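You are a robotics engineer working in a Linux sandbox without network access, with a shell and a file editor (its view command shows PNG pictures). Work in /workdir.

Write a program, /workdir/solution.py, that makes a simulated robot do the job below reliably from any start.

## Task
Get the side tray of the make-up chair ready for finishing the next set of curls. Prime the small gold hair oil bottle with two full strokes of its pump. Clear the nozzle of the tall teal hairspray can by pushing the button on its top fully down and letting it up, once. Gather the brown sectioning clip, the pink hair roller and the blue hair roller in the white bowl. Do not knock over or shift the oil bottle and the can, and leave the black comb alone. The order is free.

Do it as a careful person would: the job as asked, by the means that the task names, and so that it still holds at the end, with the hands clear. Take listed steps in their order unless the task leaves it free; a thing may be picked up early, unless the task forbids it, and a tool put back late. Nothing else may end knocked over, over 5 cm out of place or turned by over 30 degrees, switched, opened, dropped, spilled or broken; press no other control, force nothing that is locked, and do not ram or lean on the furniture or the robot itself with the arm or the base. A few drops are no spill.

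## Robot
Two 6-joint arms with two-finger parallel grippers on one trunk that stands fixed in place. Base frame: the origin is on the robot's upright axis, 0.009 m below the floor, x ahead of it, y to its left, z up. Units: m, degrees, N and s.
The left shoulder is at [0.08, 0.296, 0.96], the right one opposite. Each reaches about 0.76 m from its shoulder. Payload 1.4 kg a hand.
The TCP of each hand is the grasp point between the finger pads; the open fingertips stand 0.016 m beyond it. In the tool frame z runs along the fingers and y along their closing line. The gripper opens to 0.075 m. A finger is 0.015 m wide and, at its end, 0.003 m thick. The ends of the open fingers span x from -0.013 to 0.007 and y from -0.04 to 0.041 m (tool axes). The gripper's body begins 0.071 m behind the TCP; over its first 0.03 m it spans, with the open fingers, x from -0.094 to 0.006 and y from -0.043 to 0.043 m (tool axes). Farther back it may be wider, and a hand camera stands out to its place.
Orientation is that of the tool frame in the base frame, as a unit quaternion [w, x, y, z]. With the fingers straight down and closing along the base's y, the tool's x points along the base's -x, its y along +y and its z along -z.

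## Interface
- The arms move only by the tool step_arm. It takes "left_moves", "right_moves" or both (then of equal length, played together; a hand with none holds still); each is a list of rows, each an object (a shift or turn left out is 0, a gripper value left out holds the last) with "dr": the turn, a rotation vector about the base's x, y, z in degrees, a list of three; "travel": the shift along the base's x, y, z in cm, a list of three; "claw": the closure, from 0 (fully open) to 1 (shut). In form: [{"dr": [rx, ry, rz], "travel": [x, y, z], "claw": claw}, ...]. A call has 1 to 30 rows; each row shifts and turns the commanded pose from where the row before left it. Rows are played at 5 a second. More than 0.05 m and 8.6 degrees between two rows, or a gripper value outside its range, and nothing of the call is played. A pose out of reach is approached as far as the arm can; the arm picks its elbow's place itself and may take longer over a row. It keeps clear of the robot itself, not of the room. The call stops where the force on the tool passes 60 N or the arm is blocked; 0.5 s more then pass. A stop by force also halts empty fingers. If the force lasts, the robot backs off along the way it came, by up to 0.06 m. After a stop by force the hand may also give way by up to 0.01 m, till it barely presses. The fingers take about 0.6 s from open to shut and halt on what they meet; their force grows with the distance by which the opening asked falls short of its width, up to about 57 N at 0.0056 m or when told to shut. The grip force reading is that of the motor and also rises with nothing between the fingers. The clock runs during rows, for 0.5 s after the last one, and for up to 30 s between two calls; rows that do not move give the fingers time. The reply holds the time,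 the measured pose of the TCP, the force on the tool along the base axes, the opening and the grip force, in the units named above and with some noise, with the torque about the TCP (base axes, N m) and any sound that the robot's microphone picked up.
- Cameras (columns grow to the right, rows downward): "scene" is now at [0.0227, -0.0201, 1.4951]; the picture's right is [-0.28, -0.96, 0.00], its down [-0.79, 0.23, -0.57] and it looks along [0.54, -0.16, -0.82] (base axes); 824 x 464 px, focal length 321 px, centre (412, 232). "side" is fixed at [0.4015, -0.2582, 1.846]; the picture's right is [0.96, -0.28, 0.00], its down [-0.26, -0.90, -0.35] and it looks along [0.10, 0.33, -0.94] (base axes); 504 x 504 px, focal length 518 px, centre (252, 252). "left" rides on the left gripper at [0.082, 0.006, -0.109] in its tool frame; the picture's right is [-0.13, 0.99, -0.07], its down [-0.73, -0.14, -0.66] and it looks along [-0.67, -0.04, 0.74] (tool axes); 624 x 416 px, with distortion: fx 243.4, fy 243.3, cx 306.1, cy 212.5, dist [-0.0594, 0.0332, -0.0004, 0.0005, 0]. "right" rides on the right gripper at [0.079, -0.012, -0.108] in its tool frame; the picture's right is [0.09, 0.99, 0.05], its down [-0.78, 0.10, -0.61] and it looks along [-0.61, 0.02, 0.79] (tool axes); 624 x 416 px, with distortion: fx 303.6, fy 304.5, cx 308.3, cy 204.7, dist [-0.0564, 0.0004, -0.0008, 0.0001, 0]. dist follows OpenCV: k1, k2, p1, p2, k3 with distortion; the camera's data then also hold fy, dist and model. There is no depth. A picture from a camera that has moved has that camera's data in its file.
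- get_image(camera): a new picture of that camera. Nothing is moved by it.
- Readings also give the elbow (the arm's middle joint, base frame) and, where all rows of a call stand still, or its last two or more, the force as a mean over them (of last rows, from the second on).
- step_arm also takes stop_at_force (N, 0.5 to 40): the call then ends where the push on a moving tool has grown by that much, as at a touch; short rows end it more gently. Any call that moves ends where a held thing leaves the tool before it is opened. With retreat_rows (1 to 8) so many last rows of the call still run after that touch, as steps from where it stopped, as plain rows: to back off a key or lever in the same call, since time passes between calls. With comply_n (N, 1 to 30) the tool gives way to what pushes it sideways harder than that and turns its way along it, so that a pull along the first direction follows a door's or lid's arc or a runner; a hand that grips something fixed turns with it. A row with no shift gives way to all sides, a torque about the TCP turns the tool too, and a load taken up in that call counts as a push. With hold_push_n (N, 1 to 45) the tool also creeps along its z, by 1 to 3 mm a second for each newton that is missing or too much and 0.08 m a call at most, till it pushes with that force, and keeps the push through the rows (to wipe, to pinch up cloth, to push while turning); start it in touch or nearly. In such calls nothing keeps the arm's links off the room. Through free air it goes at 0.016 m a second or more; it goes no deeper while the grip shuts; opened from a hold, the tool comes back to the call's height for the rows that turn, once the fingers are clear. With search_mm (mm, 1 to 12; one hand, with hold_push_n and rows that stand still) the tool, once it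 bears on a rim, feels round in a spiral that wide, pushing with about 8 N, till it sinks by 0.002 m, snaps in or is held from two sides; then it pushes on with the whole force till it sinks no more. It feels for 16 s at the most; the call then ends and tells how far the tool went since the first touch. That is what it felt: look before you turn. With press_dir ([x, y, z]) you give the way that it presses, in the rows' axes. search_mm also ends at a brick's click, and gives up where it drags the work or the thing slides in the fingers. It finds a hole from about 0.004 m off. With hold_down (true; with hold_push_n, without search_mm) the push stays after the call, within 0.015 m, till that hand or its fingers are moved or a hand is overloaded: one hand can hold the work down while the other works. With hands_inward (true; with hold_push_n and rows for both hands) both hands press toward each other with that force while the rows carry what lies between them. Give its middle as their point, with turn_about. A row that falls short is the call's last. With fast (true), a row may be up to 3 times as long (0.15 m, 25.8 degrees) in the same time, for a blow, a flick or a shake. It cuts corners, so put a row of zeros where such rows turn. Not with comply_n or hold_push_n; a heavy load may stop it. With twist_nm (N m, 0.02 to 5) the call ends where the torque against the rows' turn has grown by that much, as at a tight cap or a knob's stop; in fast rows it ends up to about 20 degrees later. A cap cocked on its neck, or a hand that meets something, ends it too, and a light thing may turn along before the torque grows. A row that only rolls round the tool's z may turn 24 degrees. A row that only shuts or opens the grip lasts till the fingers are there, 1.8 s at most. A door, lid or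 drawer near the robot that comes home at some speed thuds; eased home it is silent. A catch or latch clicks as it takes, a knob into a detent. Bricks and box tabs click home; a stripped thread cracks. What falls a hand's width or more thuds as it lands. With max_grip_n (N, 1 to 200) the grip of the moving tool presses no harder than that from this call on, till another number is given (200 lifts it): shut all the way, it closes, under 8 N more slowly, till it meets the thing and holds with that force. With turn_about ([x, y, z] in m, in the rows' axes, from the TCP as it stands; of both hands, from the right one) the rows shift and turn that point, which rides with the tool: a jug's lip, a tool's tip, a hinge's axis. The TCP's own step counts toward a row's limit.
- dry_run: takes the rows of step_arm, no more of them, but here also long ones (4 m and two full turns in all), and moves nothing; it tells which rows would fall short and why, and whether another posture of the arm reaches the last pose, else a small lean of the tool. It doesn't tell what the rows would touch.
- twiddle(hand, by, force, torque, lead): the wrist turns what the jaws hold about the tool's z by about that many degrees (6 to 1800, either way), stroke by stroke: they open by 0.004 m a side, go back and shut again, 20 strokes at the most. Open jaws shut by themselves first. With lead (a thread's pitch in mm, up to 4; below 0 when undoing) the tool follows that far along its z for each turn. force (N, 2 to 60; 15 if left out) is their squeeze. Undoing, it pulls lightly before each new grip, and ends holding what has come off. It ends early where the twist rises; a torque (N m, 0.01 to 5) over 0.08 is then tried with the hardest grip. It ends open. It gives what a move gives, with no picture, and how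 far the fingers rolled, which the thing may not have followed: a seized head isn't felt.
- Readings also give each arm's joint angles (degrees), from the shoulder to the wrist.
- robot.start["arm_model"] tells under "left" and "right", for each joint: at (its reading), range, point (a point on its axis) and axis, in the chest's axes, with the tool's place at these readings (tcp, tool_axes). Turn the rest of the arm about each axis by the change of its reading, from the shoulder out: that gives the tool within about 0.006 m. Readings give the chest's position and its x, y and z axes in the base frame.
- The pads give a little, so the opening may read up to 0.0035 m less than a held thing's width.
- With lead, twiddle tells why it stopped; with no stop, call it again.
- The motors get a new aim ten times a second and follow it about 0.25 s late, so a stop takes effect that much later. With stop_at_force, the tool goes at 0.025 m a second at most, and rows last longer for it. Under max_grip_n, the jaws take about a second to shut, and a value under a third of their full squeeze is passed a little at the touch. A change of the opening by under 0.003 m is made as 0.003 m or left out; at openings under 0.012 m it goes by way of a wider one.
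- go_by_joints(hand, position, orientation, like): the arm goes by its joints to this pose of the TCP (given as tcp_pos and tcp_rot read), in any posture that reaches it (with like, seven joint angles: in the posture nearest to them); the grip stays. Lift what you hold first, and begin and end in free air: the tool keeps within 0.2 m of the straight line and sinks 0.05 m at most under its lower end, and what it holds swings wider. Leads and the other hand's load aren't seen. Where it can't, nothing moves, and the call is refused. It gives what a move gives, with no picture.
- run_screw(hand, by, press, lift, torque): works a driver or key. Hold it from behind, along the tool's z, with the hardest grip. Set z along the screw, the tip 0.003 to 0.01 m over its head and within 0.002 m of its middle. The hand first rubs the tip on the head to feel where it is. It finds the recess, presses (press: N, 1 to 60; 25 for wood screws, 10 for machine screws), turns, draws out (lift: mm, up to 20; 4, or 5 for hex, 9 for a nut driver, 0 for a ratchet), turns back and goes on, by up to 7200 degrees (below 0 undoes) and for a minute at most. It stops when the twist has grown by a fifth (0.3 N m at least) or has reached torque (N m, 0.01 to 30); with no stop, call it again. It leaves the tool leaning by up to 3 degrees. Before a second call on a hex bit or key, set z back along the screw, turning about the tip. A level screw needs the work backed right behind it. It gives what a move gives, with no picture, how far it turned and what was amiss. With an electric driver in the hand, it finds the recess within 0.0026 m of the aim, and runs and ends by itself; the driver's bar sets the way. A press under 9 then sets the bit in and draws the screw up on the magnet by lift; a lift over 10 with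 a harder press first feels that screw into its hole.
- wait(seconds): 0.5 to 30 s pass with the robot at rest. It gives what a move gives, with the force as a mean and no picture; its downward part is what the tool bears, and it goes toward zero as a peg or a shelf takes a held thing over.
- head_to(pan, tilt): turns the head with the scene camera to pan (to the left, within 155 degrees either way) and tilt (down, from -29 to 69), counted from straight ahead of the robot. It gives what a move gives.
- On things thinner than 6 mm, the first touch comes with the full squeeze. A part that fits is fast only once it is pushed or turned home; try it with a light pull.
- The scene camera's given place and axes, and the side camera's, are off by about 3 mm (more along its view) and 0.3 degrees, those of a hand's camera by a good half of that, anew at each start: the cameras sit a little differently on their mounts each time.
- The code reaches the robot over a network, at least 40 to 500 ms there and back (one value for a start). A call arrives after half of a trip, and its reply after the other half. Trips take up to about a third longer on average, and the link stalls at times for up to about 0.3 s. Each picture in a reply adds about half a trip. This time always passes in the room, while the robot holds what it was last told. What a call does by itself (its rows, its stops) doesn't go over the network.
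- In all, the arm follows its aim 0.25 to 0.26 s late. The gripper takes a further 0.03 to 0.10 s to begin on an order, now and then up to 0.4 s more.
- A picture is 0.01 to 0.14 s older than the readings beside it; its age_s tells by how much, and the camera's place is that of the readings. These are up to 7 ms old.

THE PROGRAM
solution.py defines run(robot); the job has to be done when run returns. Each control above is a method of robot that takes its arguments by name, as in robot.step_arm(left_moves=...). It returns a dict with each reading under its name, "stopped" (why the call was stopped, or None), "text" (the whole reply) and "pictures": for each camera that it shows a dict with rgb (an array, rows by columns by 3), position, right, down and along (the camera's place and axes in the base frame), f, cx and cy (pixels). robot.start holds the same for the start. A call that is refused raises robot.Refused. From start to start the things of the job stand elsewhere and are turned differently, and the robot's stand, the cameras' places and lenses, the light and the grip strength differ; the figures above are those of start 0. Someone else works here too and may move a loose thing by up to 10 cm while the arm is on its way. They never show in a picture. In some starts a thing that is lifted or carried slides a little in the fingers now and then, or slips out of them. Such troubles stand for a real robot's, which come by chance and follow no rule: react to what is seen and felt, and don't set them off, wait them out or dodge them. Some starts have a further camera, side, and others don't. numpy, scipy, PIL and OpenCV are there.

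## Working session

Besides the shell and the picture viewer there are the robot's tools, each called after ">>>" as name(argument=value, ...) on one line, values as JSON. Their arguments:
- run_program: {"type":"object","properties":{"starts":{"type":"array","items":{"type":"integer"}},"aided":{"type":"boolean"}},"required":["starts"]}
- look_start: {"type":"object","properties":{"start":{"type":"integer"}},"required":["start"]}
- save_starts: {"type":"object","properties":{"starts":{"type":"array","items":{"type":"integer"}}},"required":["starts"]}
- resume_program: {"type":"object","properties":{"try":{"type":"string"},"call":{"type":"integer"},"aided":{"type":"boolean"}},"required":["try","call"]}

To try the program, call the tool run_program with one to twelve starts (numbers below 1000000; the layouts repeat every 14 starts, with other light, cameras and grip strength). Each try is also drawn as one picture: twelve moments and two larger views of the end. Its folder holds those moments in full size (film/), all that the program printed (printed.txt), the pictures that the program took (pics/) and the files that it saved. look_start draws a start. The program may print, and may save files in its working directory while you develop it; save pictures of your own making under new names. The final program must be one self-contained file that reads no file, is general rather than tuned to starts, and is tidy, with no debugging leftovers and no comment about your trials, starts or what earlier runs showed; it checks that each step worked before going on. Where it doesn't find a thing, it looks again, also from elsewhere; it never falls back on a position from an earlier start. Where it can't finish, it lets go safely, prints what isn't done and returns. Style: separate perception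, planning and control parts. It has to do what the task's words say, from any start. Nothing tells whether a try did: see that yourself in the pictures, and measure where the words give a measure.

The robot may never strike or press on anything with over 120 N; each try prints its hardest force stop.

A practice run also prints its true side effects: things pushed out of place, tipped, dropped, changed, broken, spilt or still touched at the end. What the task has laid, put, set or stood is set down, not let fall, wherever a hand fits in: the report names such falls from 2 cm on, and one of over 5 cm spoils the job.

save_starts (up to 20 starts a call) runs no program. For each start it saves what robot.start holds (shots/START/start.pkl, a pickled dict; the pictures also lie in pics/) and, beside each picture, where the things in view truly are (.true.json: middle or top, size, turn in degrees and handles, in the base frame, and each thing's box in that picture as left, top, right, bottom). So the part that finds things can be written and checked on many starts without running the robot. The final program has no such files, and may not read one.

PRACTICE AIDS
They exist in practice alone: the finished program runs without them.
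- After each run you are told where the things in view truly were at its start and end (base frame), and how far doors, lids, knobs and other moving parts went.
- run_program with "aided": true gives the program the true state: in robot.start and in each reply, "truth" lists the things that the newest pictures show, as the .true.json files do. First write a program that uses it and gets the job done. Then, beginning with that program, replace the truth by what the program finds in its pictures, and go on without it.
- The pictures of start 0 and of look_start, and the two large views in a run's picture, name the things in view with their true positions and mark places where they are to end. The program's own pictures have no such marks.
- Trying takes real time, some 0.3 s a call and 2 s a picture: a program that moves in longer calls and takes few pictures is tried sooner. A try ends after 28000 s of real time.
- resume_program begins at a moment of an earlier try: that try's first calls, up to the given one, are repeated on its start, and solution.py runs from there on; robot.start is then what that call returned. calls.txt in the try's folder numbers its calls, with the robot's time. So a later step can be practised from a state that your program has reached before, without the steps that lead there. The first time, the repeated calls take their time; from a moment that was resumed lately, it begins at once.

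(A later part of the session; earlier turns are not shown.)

```bash
cd /workdir && wc -l src/*.py exp/dev.py && cat src/00_head.py src/10_shapes.py src/12_arm_model.py
```

```text
  124 src/00_head.py
  229 src/10_shapes.py
  114 src/12_arm_model.py
  322 src/20_vision.py
  158 src/25_scene.py
  220 src/30_planning.py
  167 src/40_control.py
  288 src/50_task.py
   59 exp/dev.py
 1681 total
"""Readies the side tray of the make-up chair.

Gives the oil bottle's pump two full strokes, pushes the hairspray button down once and
gathers both hair rollers and the sectioning clip in the bowl.

The parts of this file, in order: geometry, shapes, perception, planning, control, task.
Lengths are in metres and angles in radians, in the base frame unless said otherwise.
"""

import copy
from collections import namedtuple
from dataclasses import dataclass, replace

import cv2
import numpy as np
from scipy.linalg import block_diag
from scipy.spatial.transform import Rotation

# ======================================================================================
# Geometry
# ======================================================================================

DEG = np.pi / 180
EX, EY, UP = np.eye(3)


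def norm(vectors):
    return np.linalg.norm(vectors, axis=-1)


def unit(vectors):
    return vectors / np.maximum(norm(vectors), 1e-12)[..., None]


def dot(a, b):
    return (a * b).sum(-1)


def xyz(x, y, z):
    return np.stack(np.broadcast_arrays(x, y, z), -1).astype(float)


def heading(angle):
    return xyz(np.cos(angle), np.sin(angle), 0)


def bearing(vectors):
    return np.arctan2(vectors[..., 1], vectors[..., 0])


def ramp(value, zero, one):
    return np.clip((value - zero) / (one - zero), 0, 1)


def turn(axis, angle):
    """Rotation matrices about one unit axis, for any array of angles."""
    cross = np.cross(np.eye(3), axis)
    angle = np.asarray(angle, float)[..., None, None]
    return np.eye(3) + np.sin(angle) * cross + (1 - np.cos(angle)) * (cross @ cross)


def inverse(rotations):
    return np.swapaxes(rotations, -1, -2)


def rotate(rotations, vectors):
    return (rotations @ vectors[..., None])[..., 0]


def rotation_vector(rotations):
    return Rotation.from_matrix(rotations).as_rotvec()


def combinations(*values):
    """One flat array for each argument; together they run through all combinations."""
    return [grid.ravel() for grid in np.meshgrid(*values, indexing="ij")]


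def along_lines(corners, spacing):
    """Evenly spaced points on a polyline, and its direction at each."""
    corners = np.asarray(corners, float)
    points, tangents = [], []
    for a, b in zip(corners[:-1], corners[1:]):
        count = max(1, round(norm(b - a) / spacing))
        points.append(a + np.outer((np.arange(count) + 0.5) / count, b - a))
        tangents.append(np.tile(unit(b - a), (count, 1)))
    return np.vstack(points), np.vstack(tangents)


def segment_distance(points, a, b):
    share = np.clip((points - a) @ (b - a) / max((b - a) @ (b - a), 1e-12), 0, 1)
    return norm(points - a - share[..., None] * (b - a))


def box_distance(points, half_size):
    """Signed distance from a box around the origin, in any number of dimensions."""
    excess = np.abs(points) - half_size
    return norm(np.maximum(excess, 0)) + np.minimum(excess.max(-1), 0)


class Pose(namedtuple("Pose", "position rotation")):
    """The place and the turn of a frame, or an array of many."""

    def to_base(self, points):
        return self.position[..., None, :] + points @ inverse(self.rotation)

    def to_own(self, points):
        return (points - self.position[..., None, :]) @ self.rotation

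    def shifted(self, shift):
        return Pose(self.position + shift, self.rotation)

    def carrying(self, other):
        """The pose of something that has the other pose within this frame."""
        return Pose(self.position + rotate(self.rotation, other.position),
                    self.rotation @ other.rotation)

    def inverted(self):
        return Pose(-rotate(inverse(self.rotation), self.position), inverse(self.rotation))

    def pick(self, index):
        return Pose(self.position[index], self.rotation[index])


# ======================================================================================
# Shapes: what the things look like, each in its own frame
# ======================================================================================

Outline = namedtuple("Outline", "points tangents visible")


class Wire:
    """Lines that look the same from everywhere."""

    def __init__(self, points, tangents):
        self.points, self.tangents = points, tangents

    def outline(self, eye):
        return Outline(self.points, self.tangents, np.ones(len(self.points), bool))

    def hides(self, points, eye):
        return np.zeros(points.shape[:-1], bool)


class Prism(Wire):
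    """An anticlockwise polygon, drawn out along z."""

    def __init__(self, corners, height, spacing):
        points, tangents = along_lines([(x, y, 0) for x, y in corners + corners[:1]], spacing)
        super().__init__(np.vstack([points + UP * height / 2, points - UP * height / 2]),
                         np.vstack([tangents, tangents]))

    def outline(self, eye):
        facing = dot(np.cross(self.tangents, UP), unit(eye[..., None, :] - self.points)) > 0.1
        return Outline(self.points, self.tangents, facing | (self.points[:, 2] > 0))


class Turned:
    """A solid of revolution.

    Each row of the profile holds a radius, its place along the axis, the number of outline
    points on that circle, and their number on the wall from there to the next row.
    """

    def __init__(self, profile, axes=np.eye(3)):
        self.radii, self.levels, on_circle, on_wall = np.array(profile).T
        self.axes = axes
        walls, circles = [], []
        for i, (radius, level) in enumerate(zip(self.radii, self.levels)):
            for k in range(int(on_circle[i])):
                circles.append((radius, level, 2 * np.pi * (k + 0.5) / on_circle[i]))
            for k in range(int(on_wall[i])):
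                wider, higher = self.radii[i + 1] - radius, self.levels[i + 1] - level
                share = (k + 0.5) / on_wall[i]
                walls += [(radius + share * wider, level + share * higher, wider / higher, side)
                          for side in (-1, 1)]
        self.walls, self.circles = np.array(walls).T, np.array(circles).T

    def outline(self, eye):
        local = (eye @ self.axes)[..., None, :]
        radius, level, slope, side = self.walls
        cosine = (radius + slope * (local[..., 2] - level)) / norm(local[..., :2])
        out = heading(bearing(local) + side * np.arccos(np.clip(cosine, -1, 1)))
        points = [out * radius[:, None] + np.outer(level, UP)]
        tangents = [out * slope[:, None] + UP]
        radius, level, angle = self.circles
        out = heading(bearing(local) + angle)
        points.append(out * radius[:, None] + np.outer(level, UP))
        tangents.append(np.cross(UP, out))
        exists = np.concatenate([np.abs(cosine) < 0.99, np.ones(out.shape[:-1], bool)], -1)
        points = np.concatenate(points, -2) @ self.axes.T
        tangents = np.concatenate(tangents, -2) @ self.axes.T
        return Outline(points, tangents, exists & ~self.hides(points, eye))

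    def hides(self, points, eye):
        sight = unit(eye[..., None, :] - points) @ self.axes
        points = points @ self.axes
        hidden = np.zeros(sight.shape[:-1], bool)
        for distance in np.geomspace(0.002, 0.25, 20):
            probe = points + distance * sight
            radius = np.interp(probe[..., 2], self.levels, self.radii, 0, 0)
            hidden |= np.hypot(probe[..., 0], probe[..., 1]) < radius - 0.0002
        return hidden


class Vessel(Turned):
    """An upright solid of revolution that is hollow and open at the top."""

    def hides(self, points, eye):
        wall = np.interp(points[..., 2], self.levels, self.radii, 0, 0)
        sight = eye[..., None, :] - points
        at_rim = points + sight * (self.levels[-1] - points[..., 2:]) / sight[..., 2:]
        return np.where(norm(points[..., :2]) < wall - 0.0005,
                        norm(at_rim[..., :2]) > self.radii[-1], super().hides(points, eye))


@dataclass(frozen=True, eq=False)
class Kind:
    """What is known of a thing before it is seen."""

    name: str
    shape: object
    tint: tuple = None          # its colour, as log(red / green) and log(blue / green)
    tinted: np.ndarray = None   # points that show in that colour; white if there is none
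    rods: tuple = ()            # capsules (end, end, radius) that enclose it
    lift: float = 0.0           # height of its frame over what it rests on
    yaws: tuple = (0.0,)        # turns that have to be tried in a search
    width: float = 0.0          # between the fingers
    bright_line: bool = False   # its outline is a bright line instead of an edge


TRAY_HALF = np.array([0.245, 0.130])
TRAY_CORNER = 0.031
TRAY_WALL = 0.0235
TRAY_HEIGHTS = np.arange(0.68, 0.89, 0.02)
# The chair's side next to the tray, as capsules in the tray's frame, and its backrest.
ARMREST = ((-0.165, 0.151, 0.134), (0.205, 0.151, 0.226), 0.024)
BACK_POST = ((-0.271, 0.151, 0.25), (-0.28, 0.151, 0.45), 0.024)
CHAIR_RODS = (ARMREST, BACK_POST,
              ((-0.25, 0.151, 0.15), (-0.165, 0.151, 0.134), 0.022),
              ((-0.26, 0.151, -0.1), (-0.268, 0.151, 0.25), 0.026),
              ((0.205, 0.151, 0.226), (0.268, 0.151, 0.21), 0.022),
              ((0.272, 0.151, -0.1), (0.272, 0.151, 0.2), 0.022),
              ((-0.25, 0.146, 0.015), (0.25, 0.146, 0.015), 0.012))
BACKREST = ((-0.29, 0.43, 0.35), (0.03, 0.26, 0.12))
# The inside of the bowl, as heights by radius.
BOWL_RADII = np.array([0.0, 0.034, 0.045, 0.053, 0.060, 0.063, 0.065])
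BOWL_HEIGHTS = np.array([0.005, 0.005, 0.011, 0.018, 0.031, 0.045, 0.060])


def tray_rim():
    corners = []
    for quarter, signs in enumerate([(1, 1), (-1, 1), (-1, -1), (1, -1)]):
        centre = np.append((TRAY_HALF - TRAY_CORNER) * signs, TRAY_WALL)
        angles = (quarter + np.linspace(0, 1, 7)) * np.pi / 2
        corners.extend(centre + TRAY_CORNER * heading(angles))
    return Wire(*along_lines(corners + corners[:1], 0.009))


def roller(name, radius, tint):
    half = 0.0315
    shape = Turned([(radius, -half, 14, 10), (radius, half, 14, 0)], turn(EY, np.pi / 2))
    tinted = xyz(*combinations(np.linspace(-0.026, 0.026, 5), [-0.6 * radius, 0.6 * radius], [0]))
    rods = (((radius / 2 - half, 0, 0), (half - radius / 2, 0, 0), radius + 0.001),)
    return Kind(name, shape, tint, tinted, rods, lift=radius + 0.001,
                yaws=tuple(np.arange(0, 180, 15) * DEG), width=2 * radius + 0.002)


def sectioning_clip():
    half = [(-0.0535, -0.0028), (0.019, -0.0065), (0.0525, -0.0135), (0.0535, -0.0105),
            (0.024, -0.004)]
    shape = Prism(half + [(x, -y) for x, y in reversed(half)], 0.012, 0.008)
    plate = along_lines([(-0.05, 0.001, 0.006), (0.019, 0.005, 0.006), (0.052, 0.012, 0.006)],
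                        0.008)[0]
    rods = (((-0.048, 0, 0), (0.02, 0, 0), 0.0065), ((0.02, 0, 0), (0.049, 0.008, 0), 0.0065),
            ((0.02, 0, 0), (0.049, -0.008, 0), 0.0065))
    return Kind("brown sectioning clip", shape, (0.12, -0.05),
                np.vstack([plate, plate * (1, -1, 1)]), rods, lift=0.0065,
                yaws=tuple(np.arange(0, 360, 6) * DEG), width=0.011)


TRAY = Kind("tray", tray_rim(), rods=CHAIR_RODS, bright_line=True)
BLUE_ROLLER = roller("blue hair roller", 0.0165, (-0.25, 0.09))
PINK_ROLLER = roller("pink hair roller", 0.0125, (0.25, 0.09))
CLIP = sectioning_clip()
BOWL = Kind("white bowl",
            Vessel([(0.036, 0, 0, 2), (0.056, 0.015, 0, 4), (0.063, 0.03, 0, 4),
                    (0.066, 0.045, 0, 2), (0.068, 0.0595, 44, 0)]),
            tinted=0.05 * heading(np.arange(16) * np.pi / 8) + 0.05 * UP)
CAN = Kind("teal hairspray can",
           Turned([(0.0274, 0, 16, 16), (0.0274, 0.2, 0, 2), (0.0262, 0.207, 0, 2),
                   (0.0214, 0.215, 0, 2), (0.0155, 0.2214, 0, 0), (0.017, 0.2215, 16, 2),
                   (0.017, 0.227, 16, 0), (0.0095, 0.2271, 0, 5), (0.0087, 0.2458, 12, 0)]),
           (-0.15, 0.0), xyz(0, 0, np.linspace(0.09, 0.2, 12)),
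           (((0, 0, 0), (0, 0, 0.2), 0.028), ((0, 0, 0.2), (0, 0, 0.237), 0.011)))
BOTTLE = Kind("gold hair oil bottle",
              Turned([(0.023, 0, 16, 10), (0.0206, 0.0905, 12, 0), (0.0136, 0.094, 14, 6),
                      (0.0136, 0.1165, 20, 0), (0.0079, 0.1166, 0, 6), (0.0077, 0.140, 14, 0)]),
              (0.09, -0.16), xyz(0, 0, np.linspace(0.01, 0.12, 12)),
              (((0, 0, 0), (0, 0, 0.085), 0.024), ((0, 0, 0.09), (0, 0, 0.127), 0.015)))
STANDING = (CAN, BOTTLE, BOWL)
LOOSE = (BLUE_ROLLER, PINK_ROLLER, CLIP)
BULKY = (*STANDING, BLUE_ROLLER, PINK_ROLLER)       # can be told from as far off as the head


@dataclass(frozen=True)
class Plunger:
    """The part on top of a bottle or can that is pushed down."""

    name: str
    kind: Kind
    top: float          # its height at rest
    stroke: float
    strokes: int        # how many the task asks for
    tilt: float         # the tool's tilt that suits it best
    force_step: float   # N by which the push grows between two looks
    most_force: float

    def top_of(self, thing):
        return thing.position + thing.scale * self.top * UP


PUMP = Plunger("oil pump", BOTTLE, top=0.140, stroke=0.007, strokes=2, tilt=15 * DEG,
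               force_step=7.0, most_force=46.0)
BUTTON = Plunger("hairspray button", CAN, top=0.2458, stroke=0.003, strokes=1, tilt=70 * DEG,
                 force_step=4.0, most_force=16.0)


@dataclass(frozen=True, eq=False)
class Thing:
    """A kind of thing at a place. Position and yaw may be arrays of many places."""

    kind: Kind
    position: np.ndarray
    yaw: float = 0.0
    scale: float = 1.0

    def to_base(self, points):
        return self.position[..., None, :] + self.scale * points @ inverse(turn(UP, self.yaw))

    def to_own(self, points):
        return rotate(turn(UP, -self.yaw), points - self.position) / self.scale

    def changed(self, change):
        """The thing after a change of x, y, z, yaw and scale."""
        return Thing(self.kind, self.position + change[:3], self.yaw + change[3],
                     self.scale + change[4])

    def rods(self):
        return [(*self.to_base(np.array([a, b])), radius * self.scale)
                for a, b, radius in self.kind.rods]


# The arm's joints: swing, shoulder, elbow, wrist pitch, wrist yaw, roll. Each turns about its
# axis and carries a link to the next; the last link ends at the TCP.
ARM_BASES = {"left": np.array([0.06, 0.3, 0.96]), "right": np.array([0.06, -0.3, 0.96])}
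JOINT_AXES = np.array([UP, EY, EY, EY, EX, UP])
LINKS = np.array([(0.02, 0, 0), (0, 0, 0.264), (-0.06, 0, 0.245), (0, 0, 0.074), (0, 0, 0),
                  (0.044, 0, 0.1663)])
JOINT_LOW = np.array([-120, -80, 36, -82, -80, -112]) * DEG
JOINT_HIGH = np.array([120, 110, 160, 82, 80, 112]) * DEG
JOINT_RESERVE = np.array([5, 5, 12, 5, 5, 5]) * DEG     # beyond these limits, for corrections
ROBOT_PLATE = ((0.04, 0, 0.86), (0.13, 0.46, 0.035))    # middle and half size


def chain(side, joints):
    """The places of the six joints and the TCP, and the frame that follows each joint."""
    places = [np.broadcast_to(ARM_BASES[side], joints.shape[:-1] + (3,))]
    frames = [np.eye(3)]
    for i, (axis, link) in enumerate(zip(JOINT_AXES, LINKS)):
        frames.append(frames[-1] @ turn(axis, joints[..., i]))
        places.append(places[-1] + frames[-1] @ link)
    return np.stack(places, -2), np.stack(frames[1:], -3)


def pose_at(side, joints):
    places, frames = chain(side, joints)
    return Pose(places[..., -1, :], frames[..., -1, :, :])


def joints_at(side, pose):
    """The joints for a pose, elbow up. Out of reach, the elbow comes out beyond its limit."""
    wrist = pose.position - pose.rotation @ LINKS[5] - ARM_BASES[side]
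    swing = bearing(wrist)
    local = turn(UP, -swing) @ pose.rotation
    pitch = np.arctan2(local[..., 0, 2], local[..., 2, 2]) % (2 * np.pi)
    out = norm(wrist[..., :2]) - LINKS[0, 0] - LINKS[3, 2] * np.sin(pitch)
    up = wrist[..., 2] - LINKS[3, 2] * np.cos(pitch)
    upper, fore = norm(LINKS[1:3])
    cosine = (out ** 2 + up ** 2 - upper ** 2 - fore ** 2) / (2 * upper * fore)
    bend = np.arccos(np.clip(cosine, -1, 1))
    shoulder = np.arctan2(out, up) - np.arctan2(fore * np.sin(bend), upper + fore * np.cos(bend))
    elbow = bend - np.arctan2(LINKS[2, 0], LINKS[2, 2])
    return np.stack([swing, shoulder, elbow, pitch - shoulder - elbow,
                     -np.arcsin(np.clip(local[..., 1, 2], -1, 1)),
                     np.arctan2(local[..., 1, 0], local[..., 1, 1])], -1)


def levers(side, joints, point):
    """How a point of the tool frame moves with each joint: one row for each joint."""
    places, frames = chain(side, joints)
    return np.cross(rotate(frames, JOINT_AXES), places[-1] + frames[-1] @ point - places[:-1])


def tool_rotation(direction, tilt, roll=0.0):
    """Fingers that point down, swung forward by the tilt toward a compass direction."""
    return turn(UP, direction) @ turn(EY, np.pi - tilt) @ turn(UP, roll)


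def beads(corners, radius, spacing):
    """Balls along a polyline, as rows of x, y, z and radius."""
    centres = np.vstack([corners[0], along_lines(corners, spacing)[0]])
    return np.column_stack([centres, np.full(len(centres), radius)])


FULL_OPENING = 0.075
# A finger's parts are given for the one on the tool's +y side, with the gripper shut.
FINGER_END = xyz(*combinations([-0.005, 0.0062], [0, 0.003], [0.016]))
FINGER_EDGE = np.array([(0, 0.0294, -0.045), (0.004, 0.0093, -0.0084), (0.0062, 0.003, 0.016),
                        (0.0062, 0, 0.016), (-0.0049, 0, 0.016), (-0.0408, 0, -0.035)])
FINGER_HULL = np.array([(0.007, -0.001, 0.018), (0.007, 0.005, 0.018), (-0.01, -0.001, 0.016),
                        (-0.06, -0.001, -0.05), (-0.06, 0.034, -0.055), (0, 0.033, -0.043),
                        (0, 0.035, -0.075)])
PALM_HULL = xyz(*combinations([-0.05, 0.002], [-0.06, 0.06], [-0.058, -0.12]))
FINGER_BALLS = np.vstack([
    beads([(0.004, 0.001, 0.014), (0.002, 0.007, -0.008), (-0.002, 0.028, -0.046)], 0.0025, 0.008),
    beads([(-0.004, 0.001, 0.013), (-0.038, 0.005, -0.036), (-0.07, 0.008, -0.058)], 0.004, 0.012),
    beads([(-0.022, 0.01, -0.025), (-0.022, 0.024, -0.055)], 0.005, 0.012),
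    beads([(-0.005, 0.024, -0.056), (-0.005, 0.024, -0.068), (-0.1, 0.018, -0.07)], 0.009, 0.016)])
PALM_BALLS = np.vstack([
    beads([(-0.006, 0.038, -0.085), (-0.088, 0.036, -0.085), (-0.088, -0.036, -0.085),
           (-0.006, -0.038, -0.085), (-0.006, 0.038, -0.085)], 0.015, 0.02),
    beads([(-0.044, 0, -0.115), (-0.044, 0, -0.19)], 0.038, 0.03),
    beads([(0.01, 0, -0.118), (0.06, 0, -0.118)], 0.015, 0.025),
    (0.089, 0, -0.118, 0.028)])
LINK_BALLS = {1: beads([(0, 0, 0.264), (0, 0, 0.05)], 0.055, 0.06),
              2: beads([(-0.06, 0, 0), (-0.06, 0, 0.245)], 0.05, 0.05),
              3: beads([(-0.08, 0, 0.065), (-0.06, 0, 0.01), (0, 0, 0), (0, 0, 0.07)], 0.046, 0.04)}
NO_LOAD = np.empty((0, 4))


def both_fingers(rows, opening):
    """A finger's points or balls at this opening, and those of the other finger."""
    one, other = rows.copy(), rows.copy()
    one[:, 1] += opening / 2
    other[:, 1] = -one[:, 1]
    return one, other


def arm_rods(side, joints):
    """A few capsules that enclose an arm, for the other one to keep away from."""
    places, frames = chain(side, joints)
    palm, camera = Pose(places[-1], frames[-1]).to_base(xyz([-0.04, 0.085], 0, [-0.06, -0.118]))
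    return [(places[1], places[2], 0.06), (places[2], places[3], 0.08), (places[3], palm, 0.085),
            (palm, camera, 0.035)]


def arm_balls(side, joints, opening, load=NO_LOAD):
    """Centres and radii of balls that stand for the arm, the hand and what it holds."""
    places, frames = chain(side, joints)
    hand = np.vstack([*both_fingers(FINGER_BALLS, opening), PALM_BALLS, load])
    groups = {**LINK_BALLS, 5: hand + (*LINKS[5], 0)}
    centres = [Pose(places[..., link, :], frames[..., link, :, :]).to_base(balls[:, :3])
               for link, balls in groups.items()]
    return np.concatenate(centres, -2), np.vstack(list(groups.values()))[:, 3]
```

```bash
cd /workdir && cat src/20_vision.py
```

```text
# ======================================================================================
# Perception: outlines of the known shapes are matched to the edges in a picture
# ======================================================================================

EDGE_STEP = 0.07        # change of log brightness per pixel that counts as half an edge
DIRECTIONS = 12
SEEN_SCORE = 0.5        # from this match score on, a thing counts as seen


def sample(image, pixels):
    flat = pixels.reshape(-1, pixels.shape[-2], 2).astype(np.float32)
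    values = cv2.remap(image, flat, None, cv2.INTER_LINEAR, borderMode=cv2.BORDER_REPLICATE)
    return values.reshape(pixels.shape[:-1] + image.shape[2:])


def saturate(step):
    return step ** 2 / (step ** 2 + EDGE_STEP ** 2)


class View:
    """A picture with its camera. Pixels that show the robot are marked as covered."""

    def __init__(self, picture):
        self.rgb = np.asarray(picture["rgb"], np.float32)
        self.eye = np.array(picture["position"], float)
        axes = np.array([picture["right"], picture["down"], picture["along"]], float).T
        self.axes = Rotation.from_matrix(axes).as_matrix()
        self.focal = np.array([picture["f"], picture.get("fy", picture["f"])])
        self.centre = np.array([picture["cx"], picture["cy"]]) - 0.5
        self.distortion = np.array(picture.get("dist", np.zeros(5)), float)
        self.tone = cv2.GaussianBlur(np.log(self.rgb + 30), (0, 0), 0.7)
        colour = np.log(cv2.GaussianBlur(self.rgb, (0, 0), 0.8) + 10)
        self.chroma = np.ascontiguousarray(colour[..., ::2] - colour[..., 1:2])
        self.brightness = colour.mean(-1)
        self.grey, self.dark = np.zeros(2), float(np.median(self.brightness))
        self.covered = np.ones(self.rgb.shape[:2], np.uint8)
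        self.covered[3:-3, 3:-3] = 0
        self.edge_maps = {}

    def project(self, points):
        local = (points - self.eye) @ self.axes
        depth = np.maximum(local[..., 2], 1e-4)
        x, y = np.clip(local[..., 0] / depth, -3, 3), np.clip(local[..., 1] / depth, -3, 3)
        k1, k2, p1, p2, k3 = self.distortion
        square = np.minimum(x * x + y * y, 3)
        gain = 1 + square * (k1 + square * (k2 + square * k3))
        bent = [x * gain + 2 * p1 * x * y + p2 * (square + 2 * x * x),
                y * gain + 2 * p2 * x * y + p1 * (square + 2 * y * y)]
        return np.stack(bent, -1) * self.focal + self.centre

    def project_lines(self, points, ahead):
        """The pixels of points on lines, and the lines' normals in the picture."""
        pixels = self.project(points)
        return pixels, unit(self.project(ahead) - pixels)[..., ::-1] * (1, -1)

    def placed(self, eye, axes):
        """The same picture with its camera thought elsewhere."""
        view = copy.copy(self)
        view.eye, view.axes = eye, axes
        return view

    def without(self, things):
        """The same picture with these things covered."""
        view = copy.copy(self)
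        view.covered = self.covered.copy()
        for thing in things:
            view.cover_hull(thing.to_base(thing.kind.shape.outline(thing.to_own(self.eye)).points))
        return view

    def index(self, pixels):
        rows, columns = self.covered.shape
        whole = np.rint(pixels).astype(int)
        return np.clip(whole[..., 1], 0, rows - 1), np.clip(whole[..., 0], 0, columns - 1)

    def shows(self, pixels):
        return self.covered[self.index(pixels)] == 0

    def cover_hull(self, points):
        cv2.fillConvexPoly(self.covered, cv2.convexHull(self.project(points).astype(np.int32)), 1)

    def cover_balls(self, centres, radii):
        around = unit(xyz(*combinations(*[(-1, 0, 1)] * 3)))
        for centre, radius in zip(centres, radii):
            if (centre - self.eye) @ self.axes[:, 2] > 1.5 * radius:
                self.cover_hull(centre + radius * around)

    def balance(self, tray):
        """Takes the tray's floor as the measure of grey and of dark."""
        x, y = combinations(np.linspace(-0.9, 0.9, 40), np.linspace(-0.85, 0.85, 20))
        pixels = self.project(tray.to_base(xyz(x * TRAY_HALF[0], y * TRAY_HALF[1], 0)))
        pixels = pixels[self.shows(pixels) & (sample(self.rgb, pixels).max(-1) < 225)]
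        if len(pixels) > 60:
            self.grey = np.median(sample(self.chroma, pixels), 0)
            self.dark = np.percentile(sample(self.brightness, pixels), 30)

    def tinted(self, pixels, tint):
        """How far these pixels have the tint, from 0 to 1. No tint stands for white."""
        chroma = sample(self.chroma, pixels) - self.grey
        if tint is None:
            light = ramp(sample(self.brightness, pixels) - self.dark, 0.1, 0.5)
            return light * ramp(norm(chroma), 0.35, 0.2)
        tint = np.array(tint)
        strength = ramp(chroma @ tint / (tint @ tint), 0.15, 0.8)
        return strength * ramp(unit(chroma) @ unit(tint), 0.65, 0.88)

    def edge_map(self, slack):
        """For each direction, how clear an edge there is within slack pixels."""
        if slack not in self.edge_maps:
            tone = cv2.GaussianBlur(self.tone, (0, 0), 0.3 + 0.2 * slack)
            across, down = (cv2.Sobel(tone, -1, *order, scale=1 / 8) for order in ((1, 0), (0, 1)))
            xx, xy, yy = dot(across, across), dot(across, down), dot(down, down)
            disc = cv2.getStructuringElement(cv2.MORPH_ELLIPSE, (2 * slack + 1,) * 2)
            clarity = saturate(np.sqrt(xx + yy) * (1 + 0.1 * slack))
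            maps = []
            for cos, sin, _ in heading(np.arange(DIRECTIONS) * np.pi / DIRECTIONS).tolist():
                share = (cos * cos * xx + 2 * cos * sin * xy + sin * sin * yy) / (xx + yy + 1e-9)
                spread = cv2.dilate(clarity * ramp(share, 0.75, 0.95), disc)
                maps.append(cv2.GaussianBlur(spread, (0, 0), 0.3 + 0.4 * slack))
            self.edge_maps[slack] = np.stack(maps, -1)
        return self.edge_maps[slack]

    def edge_at(self, pixels, normals, slack):
        direction = np.rint(bearing(normals) * DIRECTIONS / np.pi).astype(int) % DIRECTIONS
        return self.edge_map(slack)[(*self.index(pixels), direction)]

    def edges_across(self, pixels, normals, reach, bright_line):
        """The edges along each normal: their distances from the pixel and their clarity."""
        steps = np.arange(-reach - 2.5, reach + 2.6, 0.5)
        line = pixels[:, None] + steps[:, None] * normals[:, None]
        beside = normals[:, None, ::-1] * (1, -1)
        tone = sum(sample(self.tone, line + k * beside) for k in (-1, 0, 1)) / 3
        ridge = np.maximum(2 * tone[:, 4:-4] - tone[:, :-8] - tone[:, 8:], 0).mean(-1) / 4
        step = np.where(bright_line[:, None], ridge, norm(tone[:, 5:-3] - tone[:, 3:-5]))
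        before, here, after = step[:, :-2], step[:, 1:-1], step[:, 2:]
        peak = (here > before) & (here >= after)
        fraction = peak * (before - after) / np.minimum(before - 2 * here + after, -1e-9)
        return steps[5:-5] + fraction / 4, peak * saturate(here)


def traced(view, thing, others=()):
    """A thing's outline: its own points, their pixels and normals, and which of them show."""
    points, tangents, visible = thing.kind.shape.outline(thing.to_own(view.eye))
    in_base = thing.to_base(points)
    pixels, normals = view.project_lines(in_base, thing.to_base(points + 1e-4 * tangents))
    shown = visible & view.shows(pixels) & ~screened(view, in_base, thing, others)
    return points, pixels, normals, np.broadcast_to(visible, shown.shape), shown


def screened(view, points, thing, others):
    """Which points of a thing lie behind other things."""
    hidden = np.zeros(points.shape[:-1], bool)
    for other in others:
        if other.kind is not thing.kind:
            hidden |= other.kind.shape.hides(other.to_own(points), other.to_own(view.eye))
    return hidden


def edge_score(view, thing, others=(), slack=1):
    """How much of the outline lies on edges, and the share of it that is in view."""
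    _, pixels, normals, visible, shown = traced(view, thing, others)
    found = (view.edge_at(pixels, normals, slack) * shown).sum(-1)
    count, full = shown.sum(-1), visible.sum(-1)
    return found / np.maximum(count, 0.5 * full), count / full


def tint_score(view, thing, others=()):
    points = thing.to_base(thing.kind.tinted)
    pixels = view.project(points)
    shown = view.shows(pixels) & ~screened(view, points, thing, others)
    found = (view.tinted(pixels, thing.kind.tint) * shown).sum(-1)
    return found / np.maximum(shown.sum(-1), 0.4 * shown.shape[-1])


def match_score(view, thing, others=(), slack=1):
    edges = edge_score(view, thing, others, slack)[0]
    return edges ** 0.65 * (0.1 + 0.9 * tint_score(view, thing, others)) ** 0.35


Fit = namedtuple("Fit", "values covariance support")


def fit_outlines(arrange, covariance, widths, first=None, others=()):
    """Finds the values for which the outlines lie best on the picture's edges.

    arrange(values) gives the view and the things for some values, which are expected
    around zero with the given covariance. Edges attract over the given widths in turn.
    """
    root = np.linalg.cholesky(covariance)
    identity = np.eye(len(root))
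    state = np.zeros(len(root)) if first is None else np.linalg.solve(root, first)
    information, support = identity, 0.0
    for width in widths:
        view, things = arrange(root @ state)
        traces = [traced(view, thing, [*things, *others]) for thing in things]
        own = [points[shown] for points, _, _, _, shown in traces]
        normals = np.vstack([normals[shown] for _, _, normals, _, shown in traces])
        if len(normals) < 8:
            break

        def pixels_for(trial):
            moved_view, moved = arrange(root @ trial)
            return moved_view.project(np.vstack([t.to_base(p) for t, p in zip(moved, own)]))

        pixels = pixels_for(state)
        slopes = np.stack([dot(pixels_for(state + 0.01 * e) - pixels, normals) / 0.01
                           for e in identity], 1)
        lines = np.repeat([thing.kind.bright_line for thing in things], [len(p) for p in own])
        distances, clarity = view.edges_across(pixels, normals, int(3 * width + 2), lines)
        step = np.zeros(len(state))
        for _ in range(8):
            pull = clarity * np.exp(-0.5 * ((distances - (slopes @ step)[:, None]) / width) ** 2)
            total = pull.sum(1)
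            goal = dot(pull, distances) / (total + 1e-9)
            trust = total / (total + 0.15) / (2 * width ** 2)
            information = slopes.T @ (slopes * trust[:, None]) + identity
            step = np.linalg.solve(information, slopes.T @ (trust * goal) - state)
        state = state + step
        support = np.minimum(total, 1).sum() - 0.5 * state @ state
    return Fit(root @ state, root @ np.linalg.inv(information) @ root.T, support)


def spread(*deviations):
    return np.diag(np.square(deviations))


def refine(view, thing, others=(), height_doubt=1e-5):
    """The thing moved so that its outline fits the picture closely."""
    fit = fit_outlines(lambda change: (view, [thing.changed(change)]),
                       spread(0.006, 0.006, height_doubt, 0.15, 1e-5), (2, 1.4, 1, 0.8),
                       others=others)
    return thing.changed(fit.values)


def distinct_best(scores, places, apart, count):
    """Indices of the highest scores whose places lie at least so far apart."""
    scores, chosen = scores.astype(float), []
    while len(chosen) < count and np.isfinite(scores).any():
        chosen.append(int(scores.argmax()))
        scores[norm(places - places[chosen[-1]]) < apart] = -np.inf
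    return chosen


def free_places(kind, tray, others):
    """The places on the tray, and in the bowl, where a thing of this kind could be."""
    x, y = combinations(*(np.arange(0.01 - half, half - 0.008, 0.005) for half in TRAY_HALF))
    places = tray.to_base(xyz(x, y, kind.lift))
    for other in others:
        if other.kind is BOWL:
            radii = norm((places - other.position)[:, :2])
            inside = places[(radii < 0.035) & (kind in LOOSE)]
            places = np.vstack([places[radii > 0.055], inside + 0.008 * UP, inside + 0.025 * UP])
    for a, b, radius in (rod for other in others for rod in other.rods()):
        places = places[segment_distance(places, a, b) > radius]
    return places


def search_tray(view, kind, tray, others):
    """Tries every free place; gives the best match for a kind and its score."""
    places = free_places(kind, tray, others)
    slack = int(np.clip(round(0.0025 * view.focal[0] / (view.eye[2] - tray.position[2])), 1, 4))
    index, yaws = combinations(np.arange(len(places)), kind.yaws)
    places, rest = places[index], view.without([t for t in others if t.kind is not BOWL])
    batches = np.array_split(np.arange(len(index)), len(index) // 5000 + 1)
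    scores = np.concatenate([match_score(rest, Thing(kind, places[b], yaws[b]), slack=slack)
                             for b in batches])
    poses = np.hstack([places, 0.02 * heading(yaws)])
    raised = places[:, 2] > tray.position[2] + kind.lift + 0.002
    found = [refine(view, Thing(kind, places[i], yaws[i]), others, 0.006 if raised[i] else 1e-5)
             for i in distinct_best(scores, poses, 0.009, 8)]
    scores = [match_score(view, thing, others) for thing in found]
    return found[int(np.argmax(scores))], max(scores)


def rim_candidates(view):
    """Places where bright lines, seen as from above, run like the tray's rim."""
    cell, corner, size = 0.005, np.array([-0.1, -0.9]), 115
    light = view.tone.mean(-1)
    lines = saturate(np.maximum(light - cv2.GaussianBlur(light, (0, 0), 2), 0) / 2)
    x, y = np.meshgrid(corner[0] + np.arange(520) * cell / 2, corner[1] + np.arange(720) * cell / 2)
    yaws = np.arange(0, 180, 2) * DEG
    stencils = np.zeros((len(yaws), size, size), np.float32)
    for stencil, yaw in zip(stencils, yaws):
        rim = (TRAY.shape.points @ turn(UP, yaw).T)[:, :2] / cell + size // 2
        cv2.polylines(stencil, [np.rint(rim).astype(np.int32)], True, 1)
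        stencil /= stencil.sum()
    found = []
    for height in TRAY_HEIGHTS:
        pixels = view.project(xyz(x, y, height + TRAY_WALL))
        plan = cv2.GaussianBlur(sample(lines, pixels) * view.shows(pixels), (0, 0), 1.5)[::2, ::2]
        plan = plan - cv2.GaussianBlur(plan, (0, 0), 3)
        for stencil, yaw in zip(stencils, yaws):
            _, score, _, at = cv2.minMaxLoc(cv2.matchTemplate(plan, stencil, cv2.TM_CCORR))
            found.append((score, *(corner + (np.array(at) + size // 2) * cell), height, yaw))
    found = np.array(found)
    return [Thing(TRAY, found[i, 1:4], found[i, 4])
            for i in distinct_best(found[:, 0], found[:, 1:4], 0.015, 5)]


def chair_score(view, tray):
    """How well the chair's armrest and back post show where this tray implies them."""
    scores = []
    for a, b, radius in tray.rods()[:2]:
        points, tangents = along_lines([a, b], 0.01)
        for side in (-radius, radius):
            edge = points + side * unit(np.cross(tangents, view.eye - points))
            scores.append(view.edge_at(*view.project_lines(edge, edge + 1e-4 * tangents), 3).mean())
    return np.mean(scores)


def find_tray(view):
    """The tray, with its y axis toward the chair, or None."""
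    doubt = spread(0.02, 0.02, 0.02, 0.05, 1e-5)
    fits = [(fit_outlines(lambda change: (view, [guess.changed(change)]), doubt,
                          (2.5, 1.8, 1.2, 0.8, 0.6)), guess) for guess in rim_candidates(view)]
    fit, guess = max(fits, key=lambda pair: pair[0].support)
    if fit.support < 0.35 * len(TRAY.shape.points):
        return None
    tray = guess.changed(fit.values)
    return max((tray, replace(tray, yaw=tray.yaw - np.pi)),
               key=lambda way: chair_score(view, way) + 0.2 * (way.to_own(view.eye)[1] < 0))
```

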